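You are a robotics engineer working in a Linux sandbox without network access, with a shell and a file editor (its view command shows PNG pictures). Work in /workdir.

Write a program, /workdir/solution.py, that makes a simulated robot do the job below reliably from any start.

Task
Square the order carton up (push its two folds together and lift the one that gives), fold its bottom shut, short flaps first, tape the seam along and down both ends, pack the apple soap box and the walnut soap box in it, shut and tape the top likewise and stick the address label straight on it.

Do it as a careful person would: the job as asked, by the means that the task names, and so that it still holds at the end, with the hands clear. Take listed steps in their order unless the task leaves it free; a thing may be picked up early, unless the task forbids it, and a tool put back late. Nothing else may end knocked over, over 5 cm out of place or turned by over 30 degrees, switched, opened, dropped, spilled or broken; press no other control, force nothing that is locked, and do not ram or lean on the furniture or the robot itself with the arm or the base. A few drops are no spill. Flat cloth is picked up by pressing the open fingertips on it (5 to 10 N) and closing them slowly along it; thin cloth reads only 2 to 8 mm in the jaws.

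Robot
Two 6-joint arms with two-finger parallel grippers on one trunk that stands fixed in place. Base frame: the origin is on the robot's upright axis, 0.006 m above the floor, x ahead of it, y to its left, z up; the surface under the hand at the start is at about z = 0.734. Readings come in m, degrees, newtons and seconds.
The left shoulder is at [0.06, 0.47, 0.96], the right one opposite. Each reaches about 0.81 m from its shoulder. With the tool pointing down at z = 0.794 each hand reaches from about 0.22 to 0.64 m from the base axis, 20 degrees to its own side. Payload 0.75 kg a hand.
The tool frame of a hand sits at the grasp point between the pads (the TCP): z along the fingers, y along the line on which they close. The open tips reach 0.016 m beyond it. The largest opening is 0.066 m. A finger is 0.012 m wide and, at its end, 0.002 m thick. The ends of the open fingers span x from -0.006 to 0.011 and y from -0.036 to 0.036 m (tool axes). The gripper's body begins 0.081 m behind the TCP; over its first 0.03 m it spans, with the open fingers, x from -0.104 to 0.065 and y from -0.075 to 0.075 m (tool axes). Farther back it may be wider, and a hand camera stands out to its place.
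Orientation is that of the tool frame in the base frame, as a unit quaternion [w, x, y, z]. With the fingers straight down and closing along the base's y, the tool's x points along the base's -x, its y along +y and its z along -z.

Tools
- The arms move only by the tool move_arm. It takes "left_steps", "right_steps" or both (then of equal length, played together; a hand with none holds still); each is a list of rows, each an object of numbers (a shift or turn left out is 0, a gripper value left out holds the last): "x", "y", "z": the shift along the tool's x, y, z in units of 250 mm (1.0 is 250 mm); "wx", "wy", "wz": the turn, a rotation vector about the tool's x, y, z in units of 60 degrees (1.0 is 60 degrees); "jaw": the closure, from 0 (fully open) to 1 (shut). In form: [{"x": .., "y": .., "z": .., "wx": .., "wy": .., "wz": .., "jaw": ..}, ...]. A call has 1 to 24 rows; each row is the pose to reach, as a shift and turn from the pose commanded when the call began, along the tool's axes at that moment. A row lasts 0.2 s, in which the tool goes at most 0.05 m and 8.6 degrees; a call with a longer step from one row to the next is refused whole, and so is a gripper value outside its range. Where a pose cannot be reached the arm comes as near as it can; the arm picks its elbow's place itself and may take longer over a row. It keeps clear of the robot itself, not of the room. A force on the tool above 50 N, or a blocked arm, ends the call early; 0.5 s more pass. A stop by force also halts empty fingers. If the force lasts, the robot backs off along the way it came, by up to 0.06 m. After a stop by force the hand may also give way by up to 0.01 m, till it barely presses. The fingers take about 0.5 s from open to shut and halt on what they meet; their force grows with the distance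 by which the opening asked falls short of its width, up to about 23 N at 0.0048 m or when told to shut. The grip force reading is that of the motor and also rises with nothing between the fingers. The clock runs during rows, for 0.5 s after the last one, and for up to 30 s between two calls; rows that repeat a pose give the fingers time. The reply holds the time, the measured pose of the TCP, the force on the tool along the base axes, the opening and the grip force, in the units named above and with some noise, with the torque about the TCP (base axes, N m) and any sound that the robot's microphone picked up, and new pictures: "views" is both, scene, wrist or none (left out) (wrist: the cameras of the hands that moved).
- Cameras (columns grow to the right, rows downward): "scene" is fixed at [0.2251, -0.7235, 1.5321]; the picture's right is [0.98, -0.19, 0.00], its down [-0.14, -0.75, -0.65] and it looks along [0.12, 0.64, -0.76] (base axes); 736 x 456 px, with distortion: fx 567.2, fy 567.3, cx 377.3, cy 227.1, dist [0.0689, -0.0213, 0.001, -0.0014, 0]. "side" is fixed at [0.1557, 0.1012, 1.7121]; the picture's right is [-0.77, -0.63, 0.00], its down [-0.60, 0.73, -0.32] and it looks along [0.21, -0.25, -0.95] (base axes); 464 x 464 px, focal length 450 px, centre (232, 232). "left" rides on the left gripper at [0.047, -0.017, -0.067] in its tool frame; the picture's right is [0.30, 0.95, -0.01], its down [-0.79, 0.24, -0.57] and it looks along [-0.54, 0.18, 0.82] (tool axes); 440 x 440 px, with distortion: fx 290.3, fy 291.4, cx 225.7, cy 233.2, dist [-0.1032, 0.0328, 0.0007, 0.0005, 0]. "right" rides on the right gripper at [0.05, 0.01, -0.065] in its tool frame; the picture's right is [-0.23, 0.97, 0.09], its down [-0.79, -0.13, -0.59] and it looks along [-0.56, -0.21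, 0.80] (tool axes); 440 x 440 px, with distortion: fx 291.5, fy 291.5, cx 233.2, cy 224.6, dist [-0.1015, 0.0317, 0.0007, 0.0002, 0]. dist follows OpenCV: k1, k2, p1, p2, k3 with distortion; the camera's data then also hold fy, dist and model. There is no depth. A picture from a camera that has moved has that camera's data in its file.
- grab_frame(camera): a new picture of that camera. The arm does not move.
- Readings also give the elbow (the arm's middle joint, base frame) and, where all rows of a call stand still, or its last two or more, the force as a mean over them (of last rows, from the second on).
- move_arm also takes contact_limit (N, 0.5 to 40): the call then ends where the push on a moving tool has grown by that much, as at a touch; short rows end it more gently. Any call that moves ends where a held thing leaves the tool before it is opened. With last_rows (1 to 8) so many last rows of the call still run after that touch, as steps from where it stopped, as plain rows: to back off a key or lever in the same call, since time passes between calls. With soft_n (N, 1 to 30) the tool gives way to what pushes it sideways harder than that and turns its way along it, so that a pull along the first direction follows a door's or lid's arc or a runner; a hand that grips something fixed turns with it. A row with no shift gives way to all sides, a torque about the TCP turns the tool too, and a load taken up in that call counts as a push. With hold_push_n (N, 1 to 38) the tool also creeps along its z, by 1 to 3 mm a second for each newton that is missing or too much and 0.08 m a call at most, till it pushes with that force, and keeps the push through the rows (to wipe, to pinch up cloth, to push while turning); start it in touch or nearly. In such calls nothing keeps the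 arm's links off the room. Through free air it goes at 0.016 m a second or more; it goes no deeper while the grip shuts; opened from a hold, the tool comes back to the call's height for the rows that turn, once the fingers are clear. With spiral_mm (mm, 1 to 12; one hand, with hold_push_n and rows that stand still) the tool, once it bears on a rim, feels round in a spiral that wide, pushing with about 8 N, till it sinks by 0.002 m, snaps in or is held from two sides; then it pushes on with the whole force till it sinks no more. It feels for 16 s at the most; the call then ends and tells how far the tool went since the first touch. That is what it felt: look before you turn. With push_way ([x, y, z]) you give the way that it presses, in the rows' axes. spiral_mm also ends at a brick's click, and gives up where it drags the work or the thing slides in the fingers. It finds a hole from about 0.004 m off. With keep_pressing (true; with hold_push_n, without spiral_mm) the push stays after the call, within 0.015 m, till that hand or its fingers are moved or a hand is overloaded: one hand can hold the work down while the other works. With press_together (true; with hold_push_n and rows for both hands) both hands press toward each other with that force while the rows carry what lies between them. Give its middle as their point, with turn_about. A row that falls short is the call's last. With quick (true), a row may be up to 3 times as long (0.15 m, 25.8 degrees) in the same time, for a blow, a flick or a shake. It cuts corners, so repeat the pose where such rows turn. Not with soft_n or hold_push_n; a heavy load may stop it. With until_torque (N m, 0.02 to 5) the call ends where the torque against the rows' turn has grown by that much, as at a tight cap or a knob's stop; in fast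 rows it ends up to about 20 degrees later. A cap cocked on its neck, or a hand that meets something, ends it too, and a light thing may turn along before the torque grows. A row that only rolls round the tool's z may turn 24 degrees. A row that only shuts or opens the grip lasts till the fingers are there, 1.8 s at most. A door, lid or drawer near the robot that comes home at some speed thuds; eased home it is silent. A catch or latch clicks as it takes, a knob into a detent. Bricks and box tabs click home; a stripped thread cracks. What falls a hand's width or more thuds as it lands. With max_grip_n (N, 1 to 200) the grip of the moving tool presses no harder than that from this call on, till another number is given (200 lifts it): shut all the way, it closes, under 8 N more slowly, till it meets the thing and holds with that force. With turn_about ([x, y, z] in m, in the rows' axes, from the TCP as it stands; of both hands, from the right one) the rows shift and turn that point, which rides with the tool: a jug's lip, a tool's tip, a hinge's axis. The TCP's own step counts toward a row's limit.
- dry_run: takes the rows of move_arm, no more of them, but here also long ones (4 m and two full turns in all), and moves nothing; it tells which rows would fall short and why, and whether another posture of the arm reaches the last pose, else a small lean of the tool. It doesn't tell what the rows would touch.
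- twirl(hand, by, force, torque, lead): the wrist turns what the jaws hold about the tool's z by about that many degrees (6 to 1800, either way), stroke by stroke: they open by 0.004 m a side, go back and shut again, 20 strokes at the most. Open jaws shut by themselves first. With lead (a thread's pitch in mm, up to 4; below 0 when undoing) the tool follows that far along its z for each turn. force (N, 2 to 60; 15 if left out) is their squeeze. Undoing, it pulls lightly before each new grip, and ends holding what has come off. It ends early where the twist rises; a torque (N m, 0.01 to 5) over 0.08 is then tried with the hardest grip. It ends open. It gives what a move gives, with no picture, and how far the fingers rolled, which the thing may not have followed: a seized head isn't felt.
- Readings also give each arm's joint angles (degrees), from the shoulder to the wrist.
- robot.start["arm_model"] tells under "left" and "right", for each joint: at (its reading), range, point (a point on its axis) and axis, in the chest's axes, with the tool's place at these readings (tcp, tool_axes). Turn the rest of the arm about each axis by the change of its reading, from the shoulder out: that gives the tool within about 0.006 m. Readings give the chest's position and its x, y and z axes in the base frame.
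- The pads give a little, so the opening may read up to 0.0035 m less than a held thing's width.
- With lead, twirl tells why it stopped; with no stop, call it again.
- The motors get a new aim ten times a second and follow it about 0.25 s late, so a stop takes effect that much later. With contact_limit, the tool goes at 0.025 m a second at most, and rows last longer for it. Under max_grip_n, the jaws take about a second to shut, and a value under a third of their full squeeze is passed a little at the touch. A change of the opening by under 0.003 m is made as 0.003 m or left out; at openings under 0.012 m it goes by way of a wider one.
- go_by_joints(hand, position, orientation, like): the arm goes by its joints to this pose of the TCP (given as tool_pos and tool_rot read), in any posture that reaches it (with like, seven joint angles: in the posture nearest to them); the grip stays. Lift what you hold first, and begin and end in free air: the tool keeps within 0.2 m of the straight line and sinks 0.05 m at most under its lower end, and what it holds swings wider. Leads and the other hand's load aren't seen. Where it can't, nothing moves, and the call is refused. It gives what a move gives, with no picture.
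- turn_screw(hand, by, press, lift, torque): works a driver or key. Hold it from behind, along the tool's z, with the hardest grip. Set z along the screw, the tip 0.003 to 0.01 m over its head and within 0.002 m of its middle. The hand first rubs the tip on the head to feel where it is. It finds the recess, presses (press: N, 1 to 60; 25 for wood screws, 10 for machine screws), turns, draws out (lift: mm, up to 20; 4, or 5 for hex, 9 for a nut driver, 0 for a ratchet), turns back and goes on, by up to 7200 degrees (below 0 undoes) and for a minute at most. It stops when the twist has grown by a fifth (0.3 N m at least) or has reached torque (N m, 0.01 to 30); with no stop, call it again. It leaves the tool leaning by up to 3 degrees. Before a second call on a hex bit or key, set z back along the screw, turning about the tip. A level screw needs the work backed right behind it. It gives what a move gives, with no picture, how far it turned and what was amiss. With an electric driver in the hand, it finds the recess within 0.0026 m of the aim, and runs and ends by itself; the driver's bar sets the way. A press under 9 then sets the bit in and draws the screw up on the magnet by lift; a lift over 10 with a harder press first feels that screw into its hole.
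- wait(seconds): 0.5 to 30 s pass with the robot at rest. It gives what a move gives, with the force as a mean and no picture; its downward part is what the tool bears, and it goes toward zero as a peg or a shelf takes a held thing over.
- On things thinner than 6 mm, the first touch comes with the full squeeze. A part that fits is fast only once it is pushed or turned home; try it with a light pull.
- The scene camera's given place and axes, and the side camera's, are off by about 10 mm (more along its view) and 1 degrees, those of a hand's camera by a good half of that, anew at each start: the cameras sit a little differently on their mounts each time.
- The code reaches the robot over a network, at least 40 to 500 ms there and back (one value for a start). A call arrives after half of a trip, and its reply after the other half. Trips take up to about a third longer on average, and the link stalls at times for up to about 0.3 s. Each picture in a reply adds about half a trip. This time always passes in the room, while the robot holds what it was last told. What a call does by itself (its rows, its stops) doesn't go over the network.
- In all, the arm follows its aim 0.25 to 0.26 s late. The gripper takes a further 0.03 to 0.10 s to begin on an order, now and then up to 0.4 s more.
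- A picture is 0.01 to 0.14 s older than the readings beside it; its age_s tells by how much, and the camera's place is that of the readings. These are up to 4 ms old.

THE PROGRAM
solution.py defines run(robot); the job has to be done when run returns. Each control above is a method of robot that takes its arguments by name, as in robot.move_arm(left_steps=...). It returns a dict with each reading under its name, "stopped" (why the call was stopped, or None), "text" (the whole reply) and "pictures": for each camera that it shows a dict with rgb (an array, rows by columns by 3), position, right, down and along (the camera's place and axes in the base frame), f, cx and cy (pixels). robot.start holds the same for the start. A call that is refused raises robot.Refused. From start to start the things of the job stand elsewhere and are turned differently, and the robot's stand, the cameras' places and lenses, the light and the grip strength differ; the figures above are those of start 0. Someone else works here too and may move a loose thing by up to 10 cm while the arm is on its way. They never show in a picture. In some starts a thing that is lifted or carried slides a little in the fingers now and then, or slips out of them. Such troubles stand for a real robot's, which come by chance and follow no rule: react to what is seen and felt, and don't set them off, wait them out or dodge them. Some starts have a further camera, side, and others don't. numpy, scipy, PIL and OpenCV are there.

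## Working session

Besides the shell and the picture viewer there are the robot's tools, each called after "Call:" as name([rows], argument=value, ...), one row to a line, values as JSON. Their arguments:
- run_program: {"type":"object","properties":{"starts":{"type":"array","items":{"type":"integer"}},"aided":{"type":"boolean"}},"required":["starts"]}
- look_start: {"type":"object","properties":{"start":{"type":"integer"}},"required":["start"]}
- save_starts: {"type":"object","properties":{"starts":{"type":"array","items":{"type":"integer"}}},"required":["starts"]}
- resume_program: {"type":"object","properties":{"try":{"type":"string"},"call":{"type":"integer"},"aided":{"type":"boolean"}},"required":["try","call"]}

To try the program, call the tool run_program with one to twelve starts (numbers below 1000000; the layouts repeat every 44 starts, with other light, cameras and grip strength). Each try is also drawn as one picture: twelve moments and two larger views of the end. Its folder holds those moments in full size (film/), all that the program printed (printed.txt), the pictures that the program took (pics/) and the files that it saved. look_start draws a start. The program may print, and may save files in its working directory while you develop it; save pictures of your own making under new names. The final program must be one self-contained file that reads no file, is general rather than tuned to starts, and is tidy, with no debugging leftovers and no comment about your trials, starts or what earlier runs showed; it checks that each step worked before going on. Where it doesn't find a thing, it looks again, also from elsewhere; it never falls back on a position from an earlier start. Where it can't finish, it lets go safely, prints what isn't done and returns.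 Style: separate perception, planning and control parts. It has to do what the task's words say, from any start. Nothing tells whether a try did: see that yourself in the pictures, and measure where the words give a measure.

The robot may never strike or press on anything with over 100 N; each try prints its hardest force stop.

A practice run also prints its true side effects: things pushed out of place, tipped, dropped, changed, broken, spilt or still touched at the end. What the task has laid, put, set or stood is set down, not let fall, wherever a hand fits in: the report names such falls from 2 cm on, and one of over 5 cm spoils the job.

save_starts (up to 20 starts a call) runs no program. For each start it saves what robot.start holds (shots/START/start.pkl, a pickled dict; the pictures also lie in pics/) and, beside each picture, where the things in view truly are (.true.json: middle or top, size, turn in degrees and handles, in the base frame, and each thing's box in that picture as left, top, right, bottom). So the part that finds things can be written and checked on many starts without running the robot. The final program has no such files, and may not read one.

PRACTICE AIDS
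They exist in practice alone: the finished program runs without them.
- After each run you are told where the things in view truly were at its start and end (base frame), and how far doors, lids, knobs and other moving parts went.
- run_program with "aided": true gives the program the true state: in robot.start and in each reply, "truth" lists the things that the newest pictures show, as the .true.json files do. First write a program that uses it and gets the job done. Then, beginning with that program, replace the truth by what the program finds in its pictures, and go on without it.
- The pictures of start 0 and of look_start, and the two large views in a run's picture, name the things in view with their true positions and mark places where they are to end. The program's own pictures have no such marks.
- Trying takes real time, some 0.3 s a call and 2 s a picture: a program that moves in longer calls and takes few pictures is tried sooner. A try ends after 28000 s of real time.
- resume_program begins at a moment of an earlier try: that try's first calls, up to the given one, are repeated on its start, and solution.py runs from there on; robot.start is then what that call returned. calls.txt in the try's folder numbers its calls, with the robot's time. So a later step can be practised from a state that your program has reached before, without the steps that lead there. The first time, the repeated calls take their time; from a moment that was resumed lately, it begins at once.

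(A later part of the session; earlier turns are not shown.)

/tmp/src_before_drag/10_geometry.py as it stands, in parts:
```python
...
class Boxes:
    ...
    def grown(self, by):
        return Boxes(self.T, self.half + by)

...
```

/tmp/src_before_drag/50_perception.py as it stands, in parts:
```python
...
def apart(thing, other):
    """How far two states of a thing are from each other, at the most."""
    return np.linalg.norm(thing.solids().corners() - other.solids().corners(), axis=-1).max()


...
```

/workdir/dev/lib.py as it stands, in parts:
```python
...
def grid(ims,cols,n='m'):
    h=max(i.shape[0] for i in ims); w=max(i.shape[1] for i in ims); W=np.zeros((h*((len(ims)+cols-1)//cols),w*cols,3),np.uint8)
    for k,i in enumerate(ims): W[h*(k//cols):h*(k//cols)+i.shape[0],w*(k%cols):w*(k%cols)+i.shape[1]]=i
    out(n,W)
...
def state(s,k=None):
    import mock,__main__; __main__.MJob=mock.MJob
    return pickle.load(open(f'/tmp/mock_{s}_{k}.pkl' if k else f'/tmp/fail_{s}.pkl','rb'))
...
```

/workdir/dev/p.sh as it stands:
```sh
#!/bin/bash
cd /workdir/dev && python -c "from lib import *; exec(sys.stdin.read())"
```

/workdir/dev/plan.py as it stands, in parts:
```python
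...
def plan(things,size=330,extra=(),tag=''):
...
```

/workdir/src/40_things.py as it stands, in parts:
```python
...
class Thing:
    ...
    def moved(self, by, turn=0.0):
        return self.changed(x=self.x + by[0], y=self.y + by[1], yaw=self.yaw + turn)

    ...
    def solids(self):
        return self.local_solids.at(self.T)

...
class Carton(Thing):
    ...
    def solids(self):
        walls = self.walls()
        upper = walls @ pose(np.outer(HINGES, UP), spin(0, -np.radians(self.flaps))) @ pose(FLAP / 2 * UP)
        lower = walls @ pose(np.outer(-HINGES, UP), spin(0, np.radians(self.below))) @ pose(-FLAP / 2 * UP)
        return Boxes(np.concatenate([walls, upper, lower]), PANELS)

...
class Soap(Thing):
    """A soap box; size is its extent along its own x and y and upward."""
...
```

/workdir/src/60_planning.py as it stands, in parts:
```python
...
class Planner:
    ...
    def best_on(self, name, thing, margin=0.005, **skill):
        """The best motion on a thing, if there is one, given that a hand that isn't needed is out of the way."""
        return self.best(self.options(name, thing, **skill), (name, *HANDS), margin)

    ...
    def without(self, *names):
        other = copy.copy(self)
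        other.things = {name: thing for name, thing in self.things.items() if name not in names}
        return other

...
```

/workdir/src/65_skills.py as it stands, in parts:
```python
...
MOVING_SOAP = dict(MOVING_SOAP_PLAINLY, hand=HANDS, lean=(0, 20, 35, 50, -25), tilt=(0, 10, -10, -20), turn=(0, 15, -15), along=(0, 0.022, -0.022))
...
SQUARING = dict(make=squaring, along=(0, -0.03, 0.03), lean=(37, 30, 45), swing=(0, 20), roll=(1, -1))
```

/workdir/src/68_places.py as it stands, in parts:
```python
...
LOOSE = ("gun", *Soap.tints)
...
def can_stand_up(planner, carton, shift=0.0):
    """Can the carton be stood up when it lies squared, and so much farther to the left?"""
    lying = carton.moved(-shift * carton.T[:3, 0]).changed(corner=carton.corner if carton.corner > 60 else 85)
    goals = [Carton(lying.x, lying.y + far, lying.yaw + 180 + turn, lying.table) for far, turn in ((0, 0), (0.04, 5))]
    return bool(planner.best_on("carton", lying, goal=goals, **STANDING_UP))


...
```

```bash
cd /workdir
sed -n '/^def sliding/,/^def squaring/p' /tmp/src_before_drag/65_skills.py; cat dev/mock.py dev/mock_more.py dev/plan.py; ls /tmp/mock_* | head -5; ls /tmp/mock_* | wc -l
```

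```text
def sliding(carton, along, lean, roll, goal):
    """A pad of each hand takes a fold of the flat carton, and they slide it to the goal. Phases: down; slide; off."""
    outward = np.outer([-1, 1], carton.T[:3, 0])
    folds = apply(carton.T, [(-LENGTH / 2, along, 0.003), (LENGTH / 2 + WIDTH, along, 0.005)])
    touch = [tool_at(fold, axes(leaning(out, degrees), side * out), side * OPEN / 2)
             for fold, out, degrees, side in zip(folds, outward, (lean, 15), (roll, -1))]
    motion = Motion(HANDS, shifted(touch, 0.008 * outward + 0.05 * UP), OPEN, carton.solids(), cost=4 * abs(along) + 0.01 * lean)
    motion.by(-0.05 * UP, step=0.01).then().to(touch, force=-5 * outward, rows=5)
    motion.to(goal.T @ inverse(carton.T) @ touch, step=0.008, turn=2, carry=True)
    return motion.then().by(0.008 * outward, force=0, rows=3).by(0.05 * UP)


SLIDING_CHOICES = dict(along=(0, 0.04, -0.04, 0.1, -0.1), lean=(12, 28, 44), roll=(1, -1))


def squaring(carton, along, lean, swing, roll, raised=0.0):
from mockbot import *
from multiprocessing import Pool
import traceback,lib
LL=pickle.load(open('/workdir/dev/layouts.pkl','rb'))
class MJob(Job):
    def look(s,*h,**k): return []
    def view(s,c,*a,**k): return Job.view(s,c,*a,**k) if a else None
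    def track(s,name,*h,**e): s.things[name]=s.things[name].changed(**e); return s.things[name]
    def survey(s):
        for n in SEARCHES: s.things[n]=SEARCHES[n][0].changed(**dict(zip(('x','y','yaw','table'),LL[s.s][n])))
        s.planner.table_edge=pose((min(t.solids().corners()[...,0].min() for t in s.things.values())-.01,0,0)); s.park(*HANDS)
exec(open('/workdir/dev/mock_more.py').read())
def one(a):
    s,first,last=a; L=[]; t0=time.time(); lib.D=lambda *x:L.append(' '.join(str(list(y.values()) if isinstance(y,dict) else np.round(y,2) if isinstance(y,(float,list,np.ndarray)) else y) for y in x))
    if first:
        try: j=pickle.load(open(f'/tmp/mock_{s}_{first}.pkl','rb'))
        except FileNotFoundError: return f'{s} no state'
    else: j=MJob(Bot(s)); j.s=s
    j.carried=getattr(j,"carried",{})
    try:
        for k,(w,step) in list(enumerate(j.steps()))[first:last]:
            import os
            if os.path.exists(f'/tmp/mock_{s}_{k+1}.pkl'): os.remove(f'/tmp/mock_{s}_{k+1}.pkl')
            step(); pickle.dump(j,open(f'/tmp/mock_{s}_{k+1}.pkl','wb'))
    except Trouble as e: L.append('TROUBLE %d '%k+str(e)); pickle.dump(j,open(f'/tmp/fail_{s}.pkl','wb'))
    except Exception: L.append(traceback.format_exc())
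    if os.environ.get('G'): L=[l for l in L if re.search(os.environ['G']+'|TROUBLE|Trace',l)]
    return f'{s:2d} {j.robot.d["clock"]:.0f}s cpu{time.time()-t0:.0f} '+' | '.join(L).replace("'","").replace('np.float64','')
if __name__=='__main__':
    import os; first,last=map(int,sys.argv[1:3])
    for r in Pool(2).imap(one,[(s,first,last) for s in (list(map(int,sys.argv[3:])) or range(40))]): print(r)
Arms.pose=Arms.target
def _grip(s,hand,force=200):
    s.follow({hand: [(s.goal[hand], 0.0, s.force[hand])] * 6}); return .022 if force==200 and hand=='right' else .053 if force<20 else .001
MJob.holds=lambda *a:True
MJob.notice_changes=lambda s:False
lib.with_flaps_found=lambda c,f,v:c
lib.follow=lambda t,v,wide:t
MJob.measure_gun=lambda s:s.look_at("left", apply(s.held.changed(tool=s.arms.pose("right")).T, Gun.roll), (0.25,0.34),0.15, unit(-seam_of(s.things["carton"])[1] - 0.75 * s.held.changed(tool=s.arms.pose("right")).T[:3, 2] - 0.7 * UP))
MJob.views=[]
lib.STEP=[0]
def _packed(s,name): s.look_at("left", s.things["carton"].place, (0.3, 0.36), 0.04); return True
MJob.packed=_packed
def _ml(s,bend):
    T = s.arms.load["left"].at(s.arms.pose("left")).T[0]; s.look_at("right", T[:3, 3], (0.2, 0.3), 0.15, unit(-T[:3, 2] - UP))
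MJob.measure_label=_ml
lib.convincing=lambda *a:True
def _ta(s,name,motion,**e):
    t=Job.track_after(s,name,motion,**e); r=np.random.default_rng(s.s+int(os.environ.get('R',0))*100+int(s.robot.d['clock']))
    if motion.make is squaring: t=t.moved(r.uniform(.02,.075)*t.T[:3,0],r.normal(-1,1)).changed(corner=86)
    else: t=t.moved(r.normal(0,.003,2),r.normal(0,1))
    s.things[name]=t; return t
MJob.track_after=_ta
from lib import *
def plan(things,size=330,extra=(),tag=''):
    im=np.full((size*2//3,size,3),255,np.uint8); sc=size/1.25
    px=lambda P:np.int32(np.c_[(.52-P[:,1])*sc,(.85-P[:,0])*sc]*8)
    cols=dict(carton=(220,170,110),apple=(0,180,0),walnut=(150,0,200),gun=(230,0,0),feeder=(90,90,90),leaflet=(190,190,190),stand=(200,220,255))
    for n,b in [('stand',STAND)]+[(n,t.solids()) for n,t in things.items()]:
        for c in b.corners().reshape(-1,8,3): h=cv2.convexHull(px(c)); cv2.fillConvexPoly(im,h,cols.get(n,(0,0,0)),cv2.LINE_AA,3)
    for b in extra:
        for c in b.corners().reshape(-1,8,3): cv2.polylines(im,[cv2.convexHull(px(c))],True,(0,0,255),1,cv2.LINE_AA,3)
    for h in HANDS: cv2.circle(im,tuple(px(Arm(h).shoulder[None])[0]),int(.6*sc*8),(0,150,150),1,cv2.LINE_AA,3)
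    cv2.rectangle(im,(0,0),(size-1,size*2//3-1),(0,0,0)); cv2.putText(im,str(tag),(3,15),0,.5,(0,0,0)); return im
if __name__=='__main__':
    LL=pickle.load(open('/workdir/dev/layouts.pkl','rb'))
    grid([plan({n:SEARCHES[n][0].changed(**dict(zip(('x','y','yaw','table'),LL[s][n]))) for n in SEARCHES},250,tag=s) for s in range(40)],7)
/tmp/mock_0_1.pkl
/tmp/mock_0_2.pkl
/tmp/mock_0_3.pkl
/tmp/mock_0_4.pkl
/tmp/mock_0_5.pkl
646
```

```bash
cd /workdir && dev/p.sh <<'EOF'
from plan import plan
ims=[]
for s in range(40):
    a,b=state(s,1),state(s,2); c,d=a.things['carton'],b.things['carton']
    if apart(c,d)>1e-6:
        p=a.planner.without(*LOOSE); m=p.best_on('carton',c,**SQUARING)
        print(s,np.round([c.x,c.y,c.yaw],3),np.round([d.x-c.x,d.y-c.y,d.yaw-c.yaw],3),'in place',m and round(m.cost,1),[can_stand_up(p,c.moved(0*X,-3),sh) for sh in (-.06,0,.06)])
        ims.append(plan(a.things,390,[d.solids()[4:]],s))
grid(ims,4)
EOF
```

```text
0 [  0.43   -0.149 -96.   ] [-0.028 -0.085  9.956] in place None [False, False, False]
3 [  0.403  -0.085 -82.   ] [-0.002 -0.016 -4.331] in place 4.5 [True, True, True]
4 [  0.444  -0.098 -96.   ] [-0.018 -0.019  9.71 ] in place 3.7 [False, False, False]
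5 [  0.353  -0.108 -81.   ] [ 0.005 -0.013 -4.925] in place None [True, True, True]
7 [  0.35   -0.126 -96.   ] [ 0.012 -0.053 11.662] in place None [True, True, True]
8 [   0.473   -0.081 -113.   ] [-0.03  -0.008 25.695] in place 3.1 [False, False, False]
9 [  0.3    -0.119 -89.   ] [ 0.066 -0.038  2.71 ] in place None [True, True, True]
10 [  0.397  -0.128 -81.   ] [-0.024 -0.035  1.651] in place None [True, True, True]
14 [  0.32  -0.17 -76.  ] [ 0.039  0.009 -8.887] in place None [True, True, True]
18 [  0.282  -0.131 -73.   ] [  0.078  -0.054 -14.334] in place None [False, False, False]
19 [  0.421  -0.115 -71.   ] [-0.018 -0.029 -6.352] in place None [True, True, True]
20 [  0.266  -0.207 -90.   ] [0.091 0.048 3.781] in place None [False, True, True]
26 [  0.406  -0.093 -80.314] [-0.003 -0.003  2.315] in place 2.8 [True, True, True]
29 [   0.471   -0.183 -119.181] [-0.048  0.065 31.518] in place None [False, False, False]
30 [   0.488   -0.145 -100.   ] [-0.073  0.024 13.022] in place 3.5 [False, False, False]
32 [  0.339  -0.109 -74.   ] [ 0.044  0.005 -3.352] in place None [True, True, True]
35 [  0.293  -0.004 -70.   ] [  0.07   -0.08  -16.352] in place None [False, False, False]
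36 [   0.471   -0.101 -106.   ] [-0.03   0.001 20.239] in place 2.9 [False, False, False]
```

View /workdir/pics/m.png

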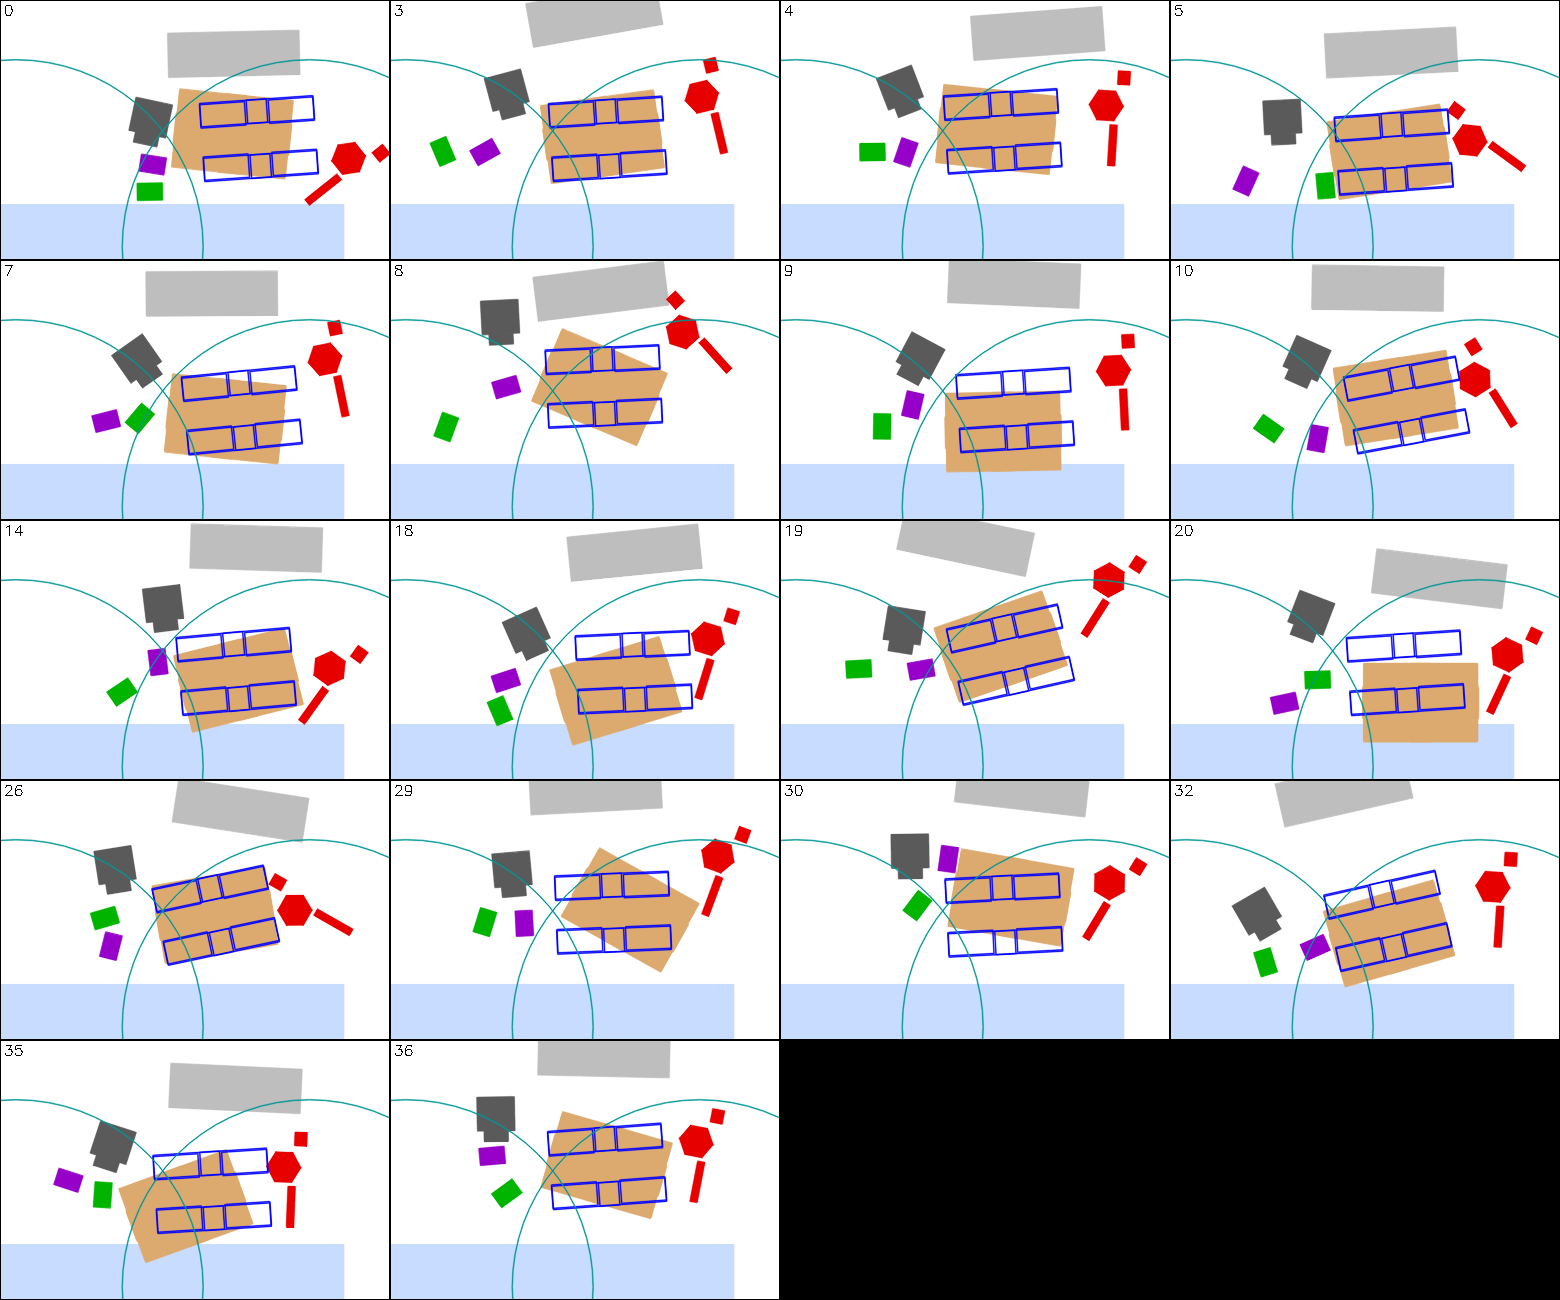

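```bash
cd /workdir && for f in $(grep -l "slide the" runs/*/dbg.txt); do echo == $f; grep -A6 "s slide the" $f | cut -c1-175 | sed 's/agr.*res/res/' | head -24; done 2>/dev/null | head -120
```

```text
== runs/044_start12/dbg.txt
73 148s slide the carton {'hand': 'right', 'lean': 0, 'roll': 0} 0.629
77 152s   see carton {'x': 0.412, 'y': -0.28, 'yaw': -76.6, 'table': 0.726} res 0.98 err [-7. -7. -4.] -0.6
79 154s ! stopped in row 21 (right hand): the arm was blocked (hand on something outside); the commanded pose is now the measured one 
79 159s Traceback (most recent call last):
  File "solution.py", line 1694, in run
    STEP[0] = k; D('=====', k, words); step(); STEP[0] = k + 1; CK(str(k + 1))
                                       ~~~~^^
== runs/045_start12/dbg.txt
74 142s slide the carton {'hand': 'right', 'lean': 0, 'roll': 0} 0.628
78 145s   see carton {'x': 0.412, 'y': -0.28, 'yaw': -76.6, 'table': 0.726} res 0.98 err [-7. -7. -4.] -0.6
83 154s    r [ 0.434 -0.376  0.754] err [-2.  1. -1.] 0deg F [2.1, -0.1, 7.4] gap 0.066
84 155s    r [ 0.433 -0.376  0.754] err [-0. -9. -1.] 0deg F [-4.2, -5.4, 9.4] gap 0.065
85 155s   >>   ('order ca', [0.419, -0.273, 0.732], -76.0, 0)
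86 157s    r [ 0.433 -0.372  0.755] err [  1. -15.  -0.] 1deg F [-5.2, -8.3, 9.1] gap 0.064
87 157s   >>   ('order ca', [0.419, -0.272, 0.732], -76.0, 0)
== runs/047_start12/dbg.txt
74 142s slide the carton {'hand': 'right', 'roll': 1} 0.679
78 146s   see carton {'x': 0.414, 'y': -0.278, 'yaw': -76.6, 'table': 0.726} res 0.97
83 155s    r [ 0.479 -0.259  0.76 ] err [-4.  7.  4.] 1deg F [-8.6, -7.1, 13.6] gap 0.066
84 155s   >>  
85 158s    r [ 0.48  -0.257  0.759] err [  2. -11.   4.] 3deg F [-11.1, -12.7, 18.1] gap 0.066
86 158s   >>  
87 160s    r [ 0.481 -0.243  0.759] err [  8. -16.   4.] 3deg F [-5.8, -12.5, 12.3] gap 0.066
== runs/049_start3/dbg.txt
68 136s slide the carton {'along': 0, 'lean': 12, 'roll': 1} 0.789
74 143s   see carton {'x': 0.403, 'y': -0.084, 'yaw': -81.6, 'table': 0.738} res 0.98 err [0. 1. 1.] 0.4
84 155s   see carton {'x': 0.357, 'y': -0.083, 'yaw': -85.1, 'table': 0.738} res 0.98 err [-0.  1.  1.] -0.1
84 155s goal [ 0.357 -0.083  0.738] [np.float64(2.124029283229361)]
84 155s CK 2
84 155s ===== 2 square the carton up
84 155s square the carton up {'along': 0, 'lean': 24, 'swing': 0, 'roll': 1, 'until': 60, 'raised': 0.0} 0.456
== runs/069_start9/dbg.txt
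147 374s slide the carton {'along': 0, 'lean': 28, 'roll': 1} 1.093
153 382s   see carton {'x': 0.303, 'y': -0.118, 'yaw': -88.7, 'table': 0.74} res 1.00 err [ 3.  1. -4.] 0.3
158 391s ! stopped in row 20 (right hand): the force on the tool passed its limit at 54 N (the readings are from after the stop); the commanded pose is now the measured one 
158 396s Traceback (most recent call last):
  File "solution.py", line 2365, in run
    STEP[0] = k; D('=====', k, words); step(); STEP[0] = k + 1; CK(str(k + 1))
                                       ~~~~^^
```

```bash
cd /workdir && sed -n '/^def nudging/,/^def sliding/p' /tmp/src_before_drag/65_skills.py; grep -n -B3 -A14 "nudging" /tmp/src_before_drag/68_places.py | head -60; dev/p.sh <<'EOF'
from plan import plan
import mock
ims=[]
for s in range(40):
    a=state(s,1); p=a.planner; bad=[]
    for n in Soap.tints:
        q=p.without(*[m for m in Soap.tints if m!=n])
        if not q.best_on(n,q.things[n],goal=[q.things[n]],**MOVING_SOAP): bad.append(n)
    if bad: print(s,[(n,np.round([p.things[n].x,p.things[n].y,p.things[n].yaw],3)) for n in bad]); ims.append(plan(a.things,390,[p.things[n].solids().grown(.01) for n in bad],s))
grid(ims,4)
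EOF
```

```text
def nudging(thing, hand, way, far, lean, roll):
    """Two fingertips push a soap box or the flat carton along the table by one of its sides. Phases: down; push; off."""
    ahead = heading(thing.yaw + way)
    side = apply(thing.T, thing.hold) - (thing.size[way % 180 // 90] / 2 + 0.01 - 0.012 * sin(lean)) * ahead
    touch = tool_at(side + 0.007 * abs(sin(lean)) * UP, axes(leaning(-ahead, lean), roll * np.cross(ahead, UP)))
    motion = Motion(hand, shifted(touch, 0.05 * UP - 0.01 * ahead), min(thing.size[1] - 0.024, OPEN), thing.solids(), cost=0.01 * abs(lean))
    motion.by(-0.05 * UP, step=0.012).then().to(touch).by(far * ahead, force=1.2 * ahead, step=0.008, carry=True)
    return motion.then().by(-0.01 * ahead, force=0).by(0.05 * UP)


NUDGING = dict(make=nudging, hand=HANDS, lean=(20, 0, 38, -20), roll=(1, -1))


def sliding(carton, along, lean, roll, goal):
0 [('apple', array([  0.237,   0.041, -89.   ]))]
30 [('walnut', array([  0.598,  -0.018, 172.   ]))]
```

View /workdir/pics/m.png

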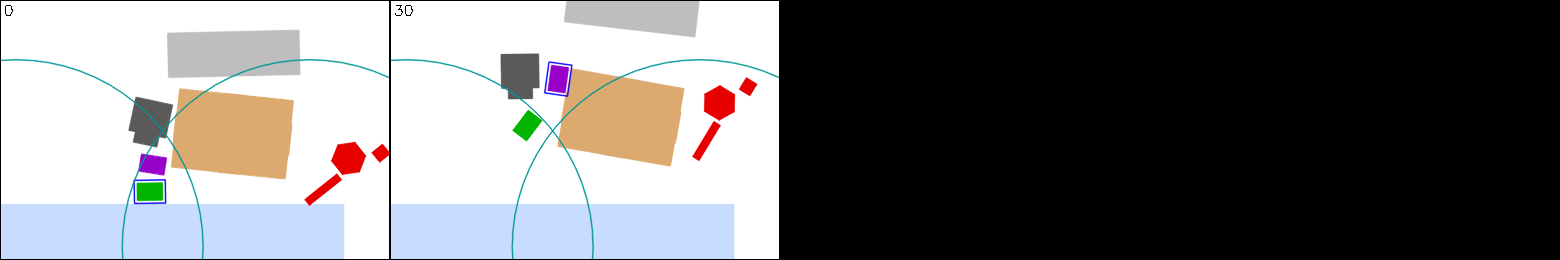

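```bash
cd /workdir && wc -l src/*.py && cat src/10_geometry.py src/20_robot.py
```

```text
   177 src/10_geometry.py
   104 src/20_robot.py
   225 src/30_vision.py
   207 src/40_things.py
   255 src/50_perception.py
   263 src/60_planning.py
   113 src/65_skills.py
   268 src/66_skills2.py
   183 src/68_places.py
   194 src/70_control.py
   231 src/80_job.py
   353 src/85_steps.py
    21 src/90_run.py
  2594 total
import copy
import re
from functools import lru_cache, partial
from itertools import islice, product
from types import SimpleNamespace

import cv2
import numpy as np
from scipy import ndimage
from scipy.optimize import least_squares
from scipy.sparse.csgraph import shortest_path
from scipy.spatial.transform import Rotation

# ======================================================================================
# Geometry
# ======================================================================================

X, Y, UP = np.eye(3)


class Trouble(Exception):
    """A step could not be planned, or did not come out as it should."""


def unit(v):
    v = np.asarray(v, float)
    return v / np.linalg.norm(v, axis=-1, keepdims=True)


def level(v):
    return unit(np.asarray(v, float) * [1, 1, 0])


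def sin(degrees):
    return np.sin(np.radians(degrees))


def cos(degrees):
    return np.cos(np.radians(degrees))


def heading(degrees):
    return np.array([cos(degrees), sin(degrees), 0.0])


def azimuth(v):
    return np.degrees(np.arctan2(v[1], v[0]))


def wrap(degrees, period=360):
    return (degrees + period / 2) % period - period / 2


def spin(axis, angle):
    """Rotation matrices about a coordinate axis (0, 1 or 2); angles in radians."""
    angle = np.asarray(angle, float)
    i, j = (axis + 1) % 3, (axis + 2) % 3
    R = np.zeros(angle.shape + (3, 3))
    R[..., axis, axis] = 1
    R[..., i, i] = R[..., j, j] = np.cos(angle)
    R[..., j, i] = np.sin(angle)
    R[..., i, j] = -R[..., j, i]
    return R


def pose(p=(0, 0, 0), R=np.eye(3)):
    p, R = np.asarray(p, float), np.asarray(R, float)
    T = np.zeros(np.broadcast_shapes(p.shape[:-1], R.shape[:-2]) + (4, 4))
    T[..., :3, :3], T[..., :3, 3], T[..., 3, 3] = R, p, 1
    return T


def inverse(T):
    return np.linalg.inv(T)


def apply(T, points):
    return np.asarray(points, float) @ T[:3, :3].T + T[:3, 3]


def rotation(axis, degrees):
    return Rotation.from_rotvec(unit(axis) * np.radians(degrees)).as_matrix()


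def about(point, axis, degrees):
    """The motion that turns about a line."""
    R = rotation(axis, degrees)
    return pose(point - R @ point, R)


def shifted(T, by):
    return pose(by) @ T


def axes(z, y):
    """The orientation with this z axis whose y axis is nearest to the given one."""
    z = unit(z)
    y = unit(y - z * np.dot(y, z))
    return np.column_stack([np.cross(y, z), y, z])


def twist(T):
    """A pose as shift and rotation vector."""
    turn = Rotation.from_matrix(T[..., :3, :3].reshape(-1, 3, 3)).as_rotvec()
    return np.concatenate([T[..., :3, 3], turn.reshape(T.shape[:-2] + (3,))], -1)


def untwist(v):
    return pose(v[..., :3], Rotation.from_rotvec(v[..., 3:].reshape(-1, 3)).as_matrix().reshape(v.shape[:-1] + (3, 3)))


def between(A, B, parts):
    """Poses on the straight way from A to B."""
    return A @ untwist(np.multiply.outer(parts, twist(inverse(A) @ B)))


def effort(A, B, step, turn):
    """How many steps of this length (m) and turn (degrees) lead from poses A to poses B."""
    cosine = ((A[..., :3, :3] * B[..., :3, :3]).sum((-1, -2)) - 1) / 2
    return np.maximum(np.linalg.norm((B - A)[..., :3, 3], axis=-1) / step, np.degrees(np.arccos(np.clip(cosine, -1, 1))) / turn)


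def steps(A, B, step, turn, least=1):
    """The poses after A, up to B, in even steps no larger than these."""
    count = max(least, int(np.ceil(effort(A, B, step, turn).max() - 1e-6)))
    return [B] if count == 1 else list(between(A, B, np.arange(1, count + 1) / count))


class Boxes:
    """A set of oriented boxes: poses T (..., n, 4, 4) and half sizes (n, 3)."""

    def __init__(self, T=np.zeros((0, 4, 4)), half=np.zeros((0, 3))):
        self.T, self.half = T, half

    @classmethod
    def spanning(cls, *spans):
        """From rows (x0, x1, y0, y1, z0, z1)."""
        spans = np.array(spans, float).reshape(-1, 3, 2)
        return cls(pose(spans.mean(2)), abs(spans[..., 1] - spans[..., 0]) / 2)

    def at(self, T):
        return Boxes(T[..., None, :, :] @ self.T, self.half)

    def __getitem__(self, which):
        return Boxes(self.T[..., which, :, :], self.half[which])

    def grown(self, by):
        return Boxes(self.T, self.half + by)

    def __add__(self, other):
        lead = np.broadcast_shapes(self.T.shape[:-3], other.T.shape[:-3])
        both = [np.broadcast_to(b.T, lead + b.T.shape[-3:]) for b in (self, other)]
        return Boxes(np.concatenate(both, -3), np.concatenate([self.half, other.half]))

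    def corners(self):
        signs = np.array([[x, y, z] for x in (-1, 1) for y in (-1, 1) for z in (-1, 1)])
        return (signs * self.half[:, None]) @ np.swapaxes(self.T[..., :3, :3], -1, -2) + self.T[..., None, :3, 3]

    def clearance(self, other, enough=0.06):
        """The least gap to the other boxes (separating axes; below 0 they overlap), for each leading index."""
        lead = np.broadcast_shapes(self.T.shape[:-3], other.T.shape[:-3])
        least = np.full(int(np.prod(lead)), enough)
        if not len(self.half) or not len(other.half):
            return least.reshape(lead)
        A, B = (np.broadcast_to(b.T, lead + b.T.shape[-3:]).reshape((-1,) + b.T.shape[-3:]) for b in (self, other))
        offset = (A[:, None, :, :3, 3] - B[:, :, None, :3, 3]) @ B[:, :, :3, :3]
        rough = np.linalg.norm(np.maximum(abs(offset) - other.half[:, None], 0), axis=-1) - np.linalg.norm(self.half, axis=1)
        k, j, i = np.nonzero(rough < enough)
        t, a, b = offset[k, j, i], other.half[j], self.half[i]
        R = np.swapaxes(B[k, j, :3, :3], 1, 2) @ A[k, i, :3, :3]
        S, n1, n2 = abs(R), [1, 2, 0], [2, 0, 1]
        faces_a = abs(t) - a - (S * b[:, None]).sum(2)
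        faces_b = abs((t[:, :, None] * R).sum(1)) - b - (S * a[:, :, None]).sum(1)
        edges = (abs(t[:, n2, None] * R[:, n1] - t[:, n1, None] * R[:, n2]) - a[:, n1, None] * S[:, n2] - a[:, n2, None] * S[:, n1]
                 - b[:, None, n1] * S[:, :, n2] - b[:, None, n2] * S[:, :, n1] - 1e-5) / np.sqrt(np.maximum(1 - R * R, 1e-10))
        np.minimum.at(least, k, np.hstack([faces_a, faces_b, edges.reshape(-1, 9)]).max(1))
        return least.reshape(lead)


# ======================================================================================
# The robot's model
# ======================================================================================

HANDS = ("left", "right")
OTHER = {"left": "right", "right": "left"}
LIMITS = np.radians([[-175, 175], [-104, 70], [2, 178], [-175, 175], [-105, 126], [-175, 175]])
STIFFNESS = np.array([68.0, 220, 200, 30, 50, 6])  # N m / rad
FLEX = 0.15  # the joints give by so much more than their readings show
UPPER_ARM, FOREARM, HAND_LENGTH = np.array([0.06, 0, 0.3]), 0.3, 0.2
TIP = 0.0145  # how far the fingertips reach beyond the TCP
OPEN = 0.066

LINK_BOXES = (Boxes.spanning((-0.02, 0.02, -0.045, 0.045, 0.08, 0.31), (0, 0.085, -0.055, 0.055, 0.275, 0.325)),
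              Boxes.spanning((-0.022, 0.022, -0.05, 0.05, -0.02, 0.07), (-0.022, 0.022, -0.022, 0.022, 0.07, 0.2)),
              Boxes.spanning((-0.038, 0.02, -0.032, 0.032, -0.1, 0.018)),
              Boxes.spanning((-0.038, 0.02, -0.026, 0.026, 0, 0.07)))
HAND_BOXES = Boxes.spanning((-0.037, 0.017, -0.018, 0.018, -0.145, -0.1),  # motor
                            (-0.017, 0.024, -0.075, 0.075, -0.107, -0.081),  # rail
                            (-0.114, -0.062, -0.022, 0.022, -0.145, -0.1),  # block on the back
                            (-0.07, -0.03, -0.015, 0.015, -0.143, -0.12),  # its bracket
                            (0.024, 0.065, -0.028, 0.028, -0.09, -0.055))  # camera
FINGER_BOXES = Boxes.spanning((-0.03, 0.03, 0.01, 0.036, -0.081, -0.04), (-0.023, 0.023, 0.006, 0.025, -0.04, -0.022),
                              (-0.016, 0.016, 0.003, 0.016, -0.022, -0.004), (-0.009, 0.009, 0, 0.006, -0.004, TIP))
STAND = Boxes.spanning((-0.3, 0.195, -0.58, 0.58, 0.795, 0.835), (-0.3, -0.17, -0.05, 0.05, 0.83, 1.7),
                       (-0.05, 0.125, 0.405, 0.535, 0.83, 0.96), (-0.05, 0.125, -0.535, -0.405, 0.83, 0.96))


def finger_boxes(gap, tips=True):
    finger = FINGER_BOXES[:4 if tips else 2].at(pose(np.multiply.outer(gap, Y / 2)))
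    return finger + finger.at(np.diag([-1.0, -1, 1, 1]))


def finger_wedges(gap):
    """The corners of a snug hull round each finger, in the tool's frame."""
    return np.array([[(x * wide + 0.0015, s * (gap / 2 + y), z) for wide, ys, z in
                      ((0.0055, (-0.002, 0.005), TIP + 0.003), (0.036, (0.005, 0.04), -0.055)) for x in (-1, 1) for y in ys]
                     for s in (-1, 1)])


class Arm:
    """Kinematics of one arm in terms of its joint readings, corrected by what calibration has found."""

    def __init__(self, hand):
        self.hand, self.sign = hand, 1 if hand == "right" else -1
        self.shoulder = np.array([0.06, -0.47 * self.sign, 0.96])
        self.base, self.offsets = pose(self.shoulder), np.zeros(6)

    def links(self, q):
        """Frames of upper arm, forearm, rolled forearm, wrist and tool for joint readings q (..., 6)."""
        q = q + self.offsets
        waist = spin(2, self.sign * q[..., 0])
        upper, fore = waist @ spin(1, q[..., 1]), waist @ spin(1, q[..., 1] + q[..., 2])
        elbow = upper @ UPPER_ARM
        wrist = elbow + FOREARM * fore[..., 2]
        rolled = fore @ spin(2, self.sign * q[..., 3])
        bent = rolled @ spin(1, q[..., 4])
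        tool = bent @ spin(2, self.sign * q[..., 5])
        places = np.stack([0 * elbow, elbow, wrist, wrist, wrist + HAND_LENGTH * tool[..., 2]], -2)
        return self.base @ pose(places, np.stack([upper, fore, rolled, bent, tool], -3))

    def forward(self, q):
        return self.links(q)[..., 4, :, :]

    def backward(self, T, flipped=False):
        """Joint readings for tool poses T (..., 4, 4), with the wrist bent one way or the other; NaN out of reach."""
        T = inverse(self.base) @ T
        s, g, R = self.sign, -1 if flipped else 1, T[..., :3, :3]
        d = T[..., :3, 3] - HAND_LENGTH * R[..., 2]
        waist, out, upper = np.arctan2(d[..., 1], d[..., 0]), np.hypot(d[..., 0], d[..., 1]), np.linalg.norm(UPPER_ARM)
        c = (out ** 2 + d[..., 2] ** 2 - upper ** 2 - FOREARM ** 2) / (2 * upper * FOREARM)
        elbow = np.arccos(np.where(abs(c) <= 1, c, np.nan))
        slope = np.arctan2(out, d[..., 2]) - np.arctan2(FOREARM * np.sin(elbow), upper + FOREARM * c)
        shoulder = slope - np.arctan2(UPPER_ARM[0], UPPER_ARM[2])
        M = np.swapaxes(spin(2, waist) @ spin(1, slope + elbow), -1, -2) @ R
        wrist = (s * np.arctan2(g * M[..., 1, 2], g * M[..., 0, 2]), g * np.arccos(np.clip(M[..., 2, 2], -1, 1)),
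                 s * np.arctan2(g * M[..., 2, 1], -g * M[..., 2, 0]))
        return np.stack([s * waist, shoulder, slope + elbow - shoulder, *wrist], -1) - self.offsets

    def give(self, q, force, at=(0, 0, TIP)):
        """How far the soft joints give under a force (base axes) on a point of the tool."""
        F = self.links(q)
        point = F[..., 4, :3, :] @ [*at, 1]
        directions = np.stack([np.broadcast_to(self.sign * UP, point.shape), F[..., 0, :3, 1], F[..., 0, :3, 1],
                               self.sign * F[..., 1, :3, 2], F[..., 2, :3, 1], self.sign * F[..., 4, :3, 2]], -2)
        levers = point[..., None, :] - F[..., :3, 3][..., [0, 0, 1, 2, 2, 2], :]
        return (np.cross(levers, np.asarray(force, float)[..., None, :]) * directions).sum(-1) / STIFFNESS

    def lag(self, q, sense):
        """How far the joints come to rest from their command, when they last moved in this sense (-1 to 1)."""
        out = (self.links(q)[[1, 2, 4], :3, 3] - self.shoulder) @ heading(self.sign * np.degrees(q[0]))
        shoulder, elbow = out @ [8.4, 9.3, 3.5], out @ [-12.8, 9.3, 3.5]  # moments of the arm's weight
        friction = np.array([0.15, 0.25 + 0.07 * abs(shoulder), 0.2 + 0.08 * abs(elbow), 0.4, 0.3, 0.3])
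        return np.radians([0, 0.16 * shoulder, 0.085 * elbow, 0, 0, 0] - sense * friction)

    def boxes(self, q, gap, tips=True, load=Boxes()):
        """The arm as boxes; load is what it carries, in the tool's frame."""
        F = self.links(q)
        boxes = (HAND_BOXES + finger_boxes(gap, tips) + load).at(F[..., 4, :, :])
        for i, link in enumerate(LINK_BOXES):
            boxes = boxes + link.at(F[..., i, :, :])
        return boxes
```

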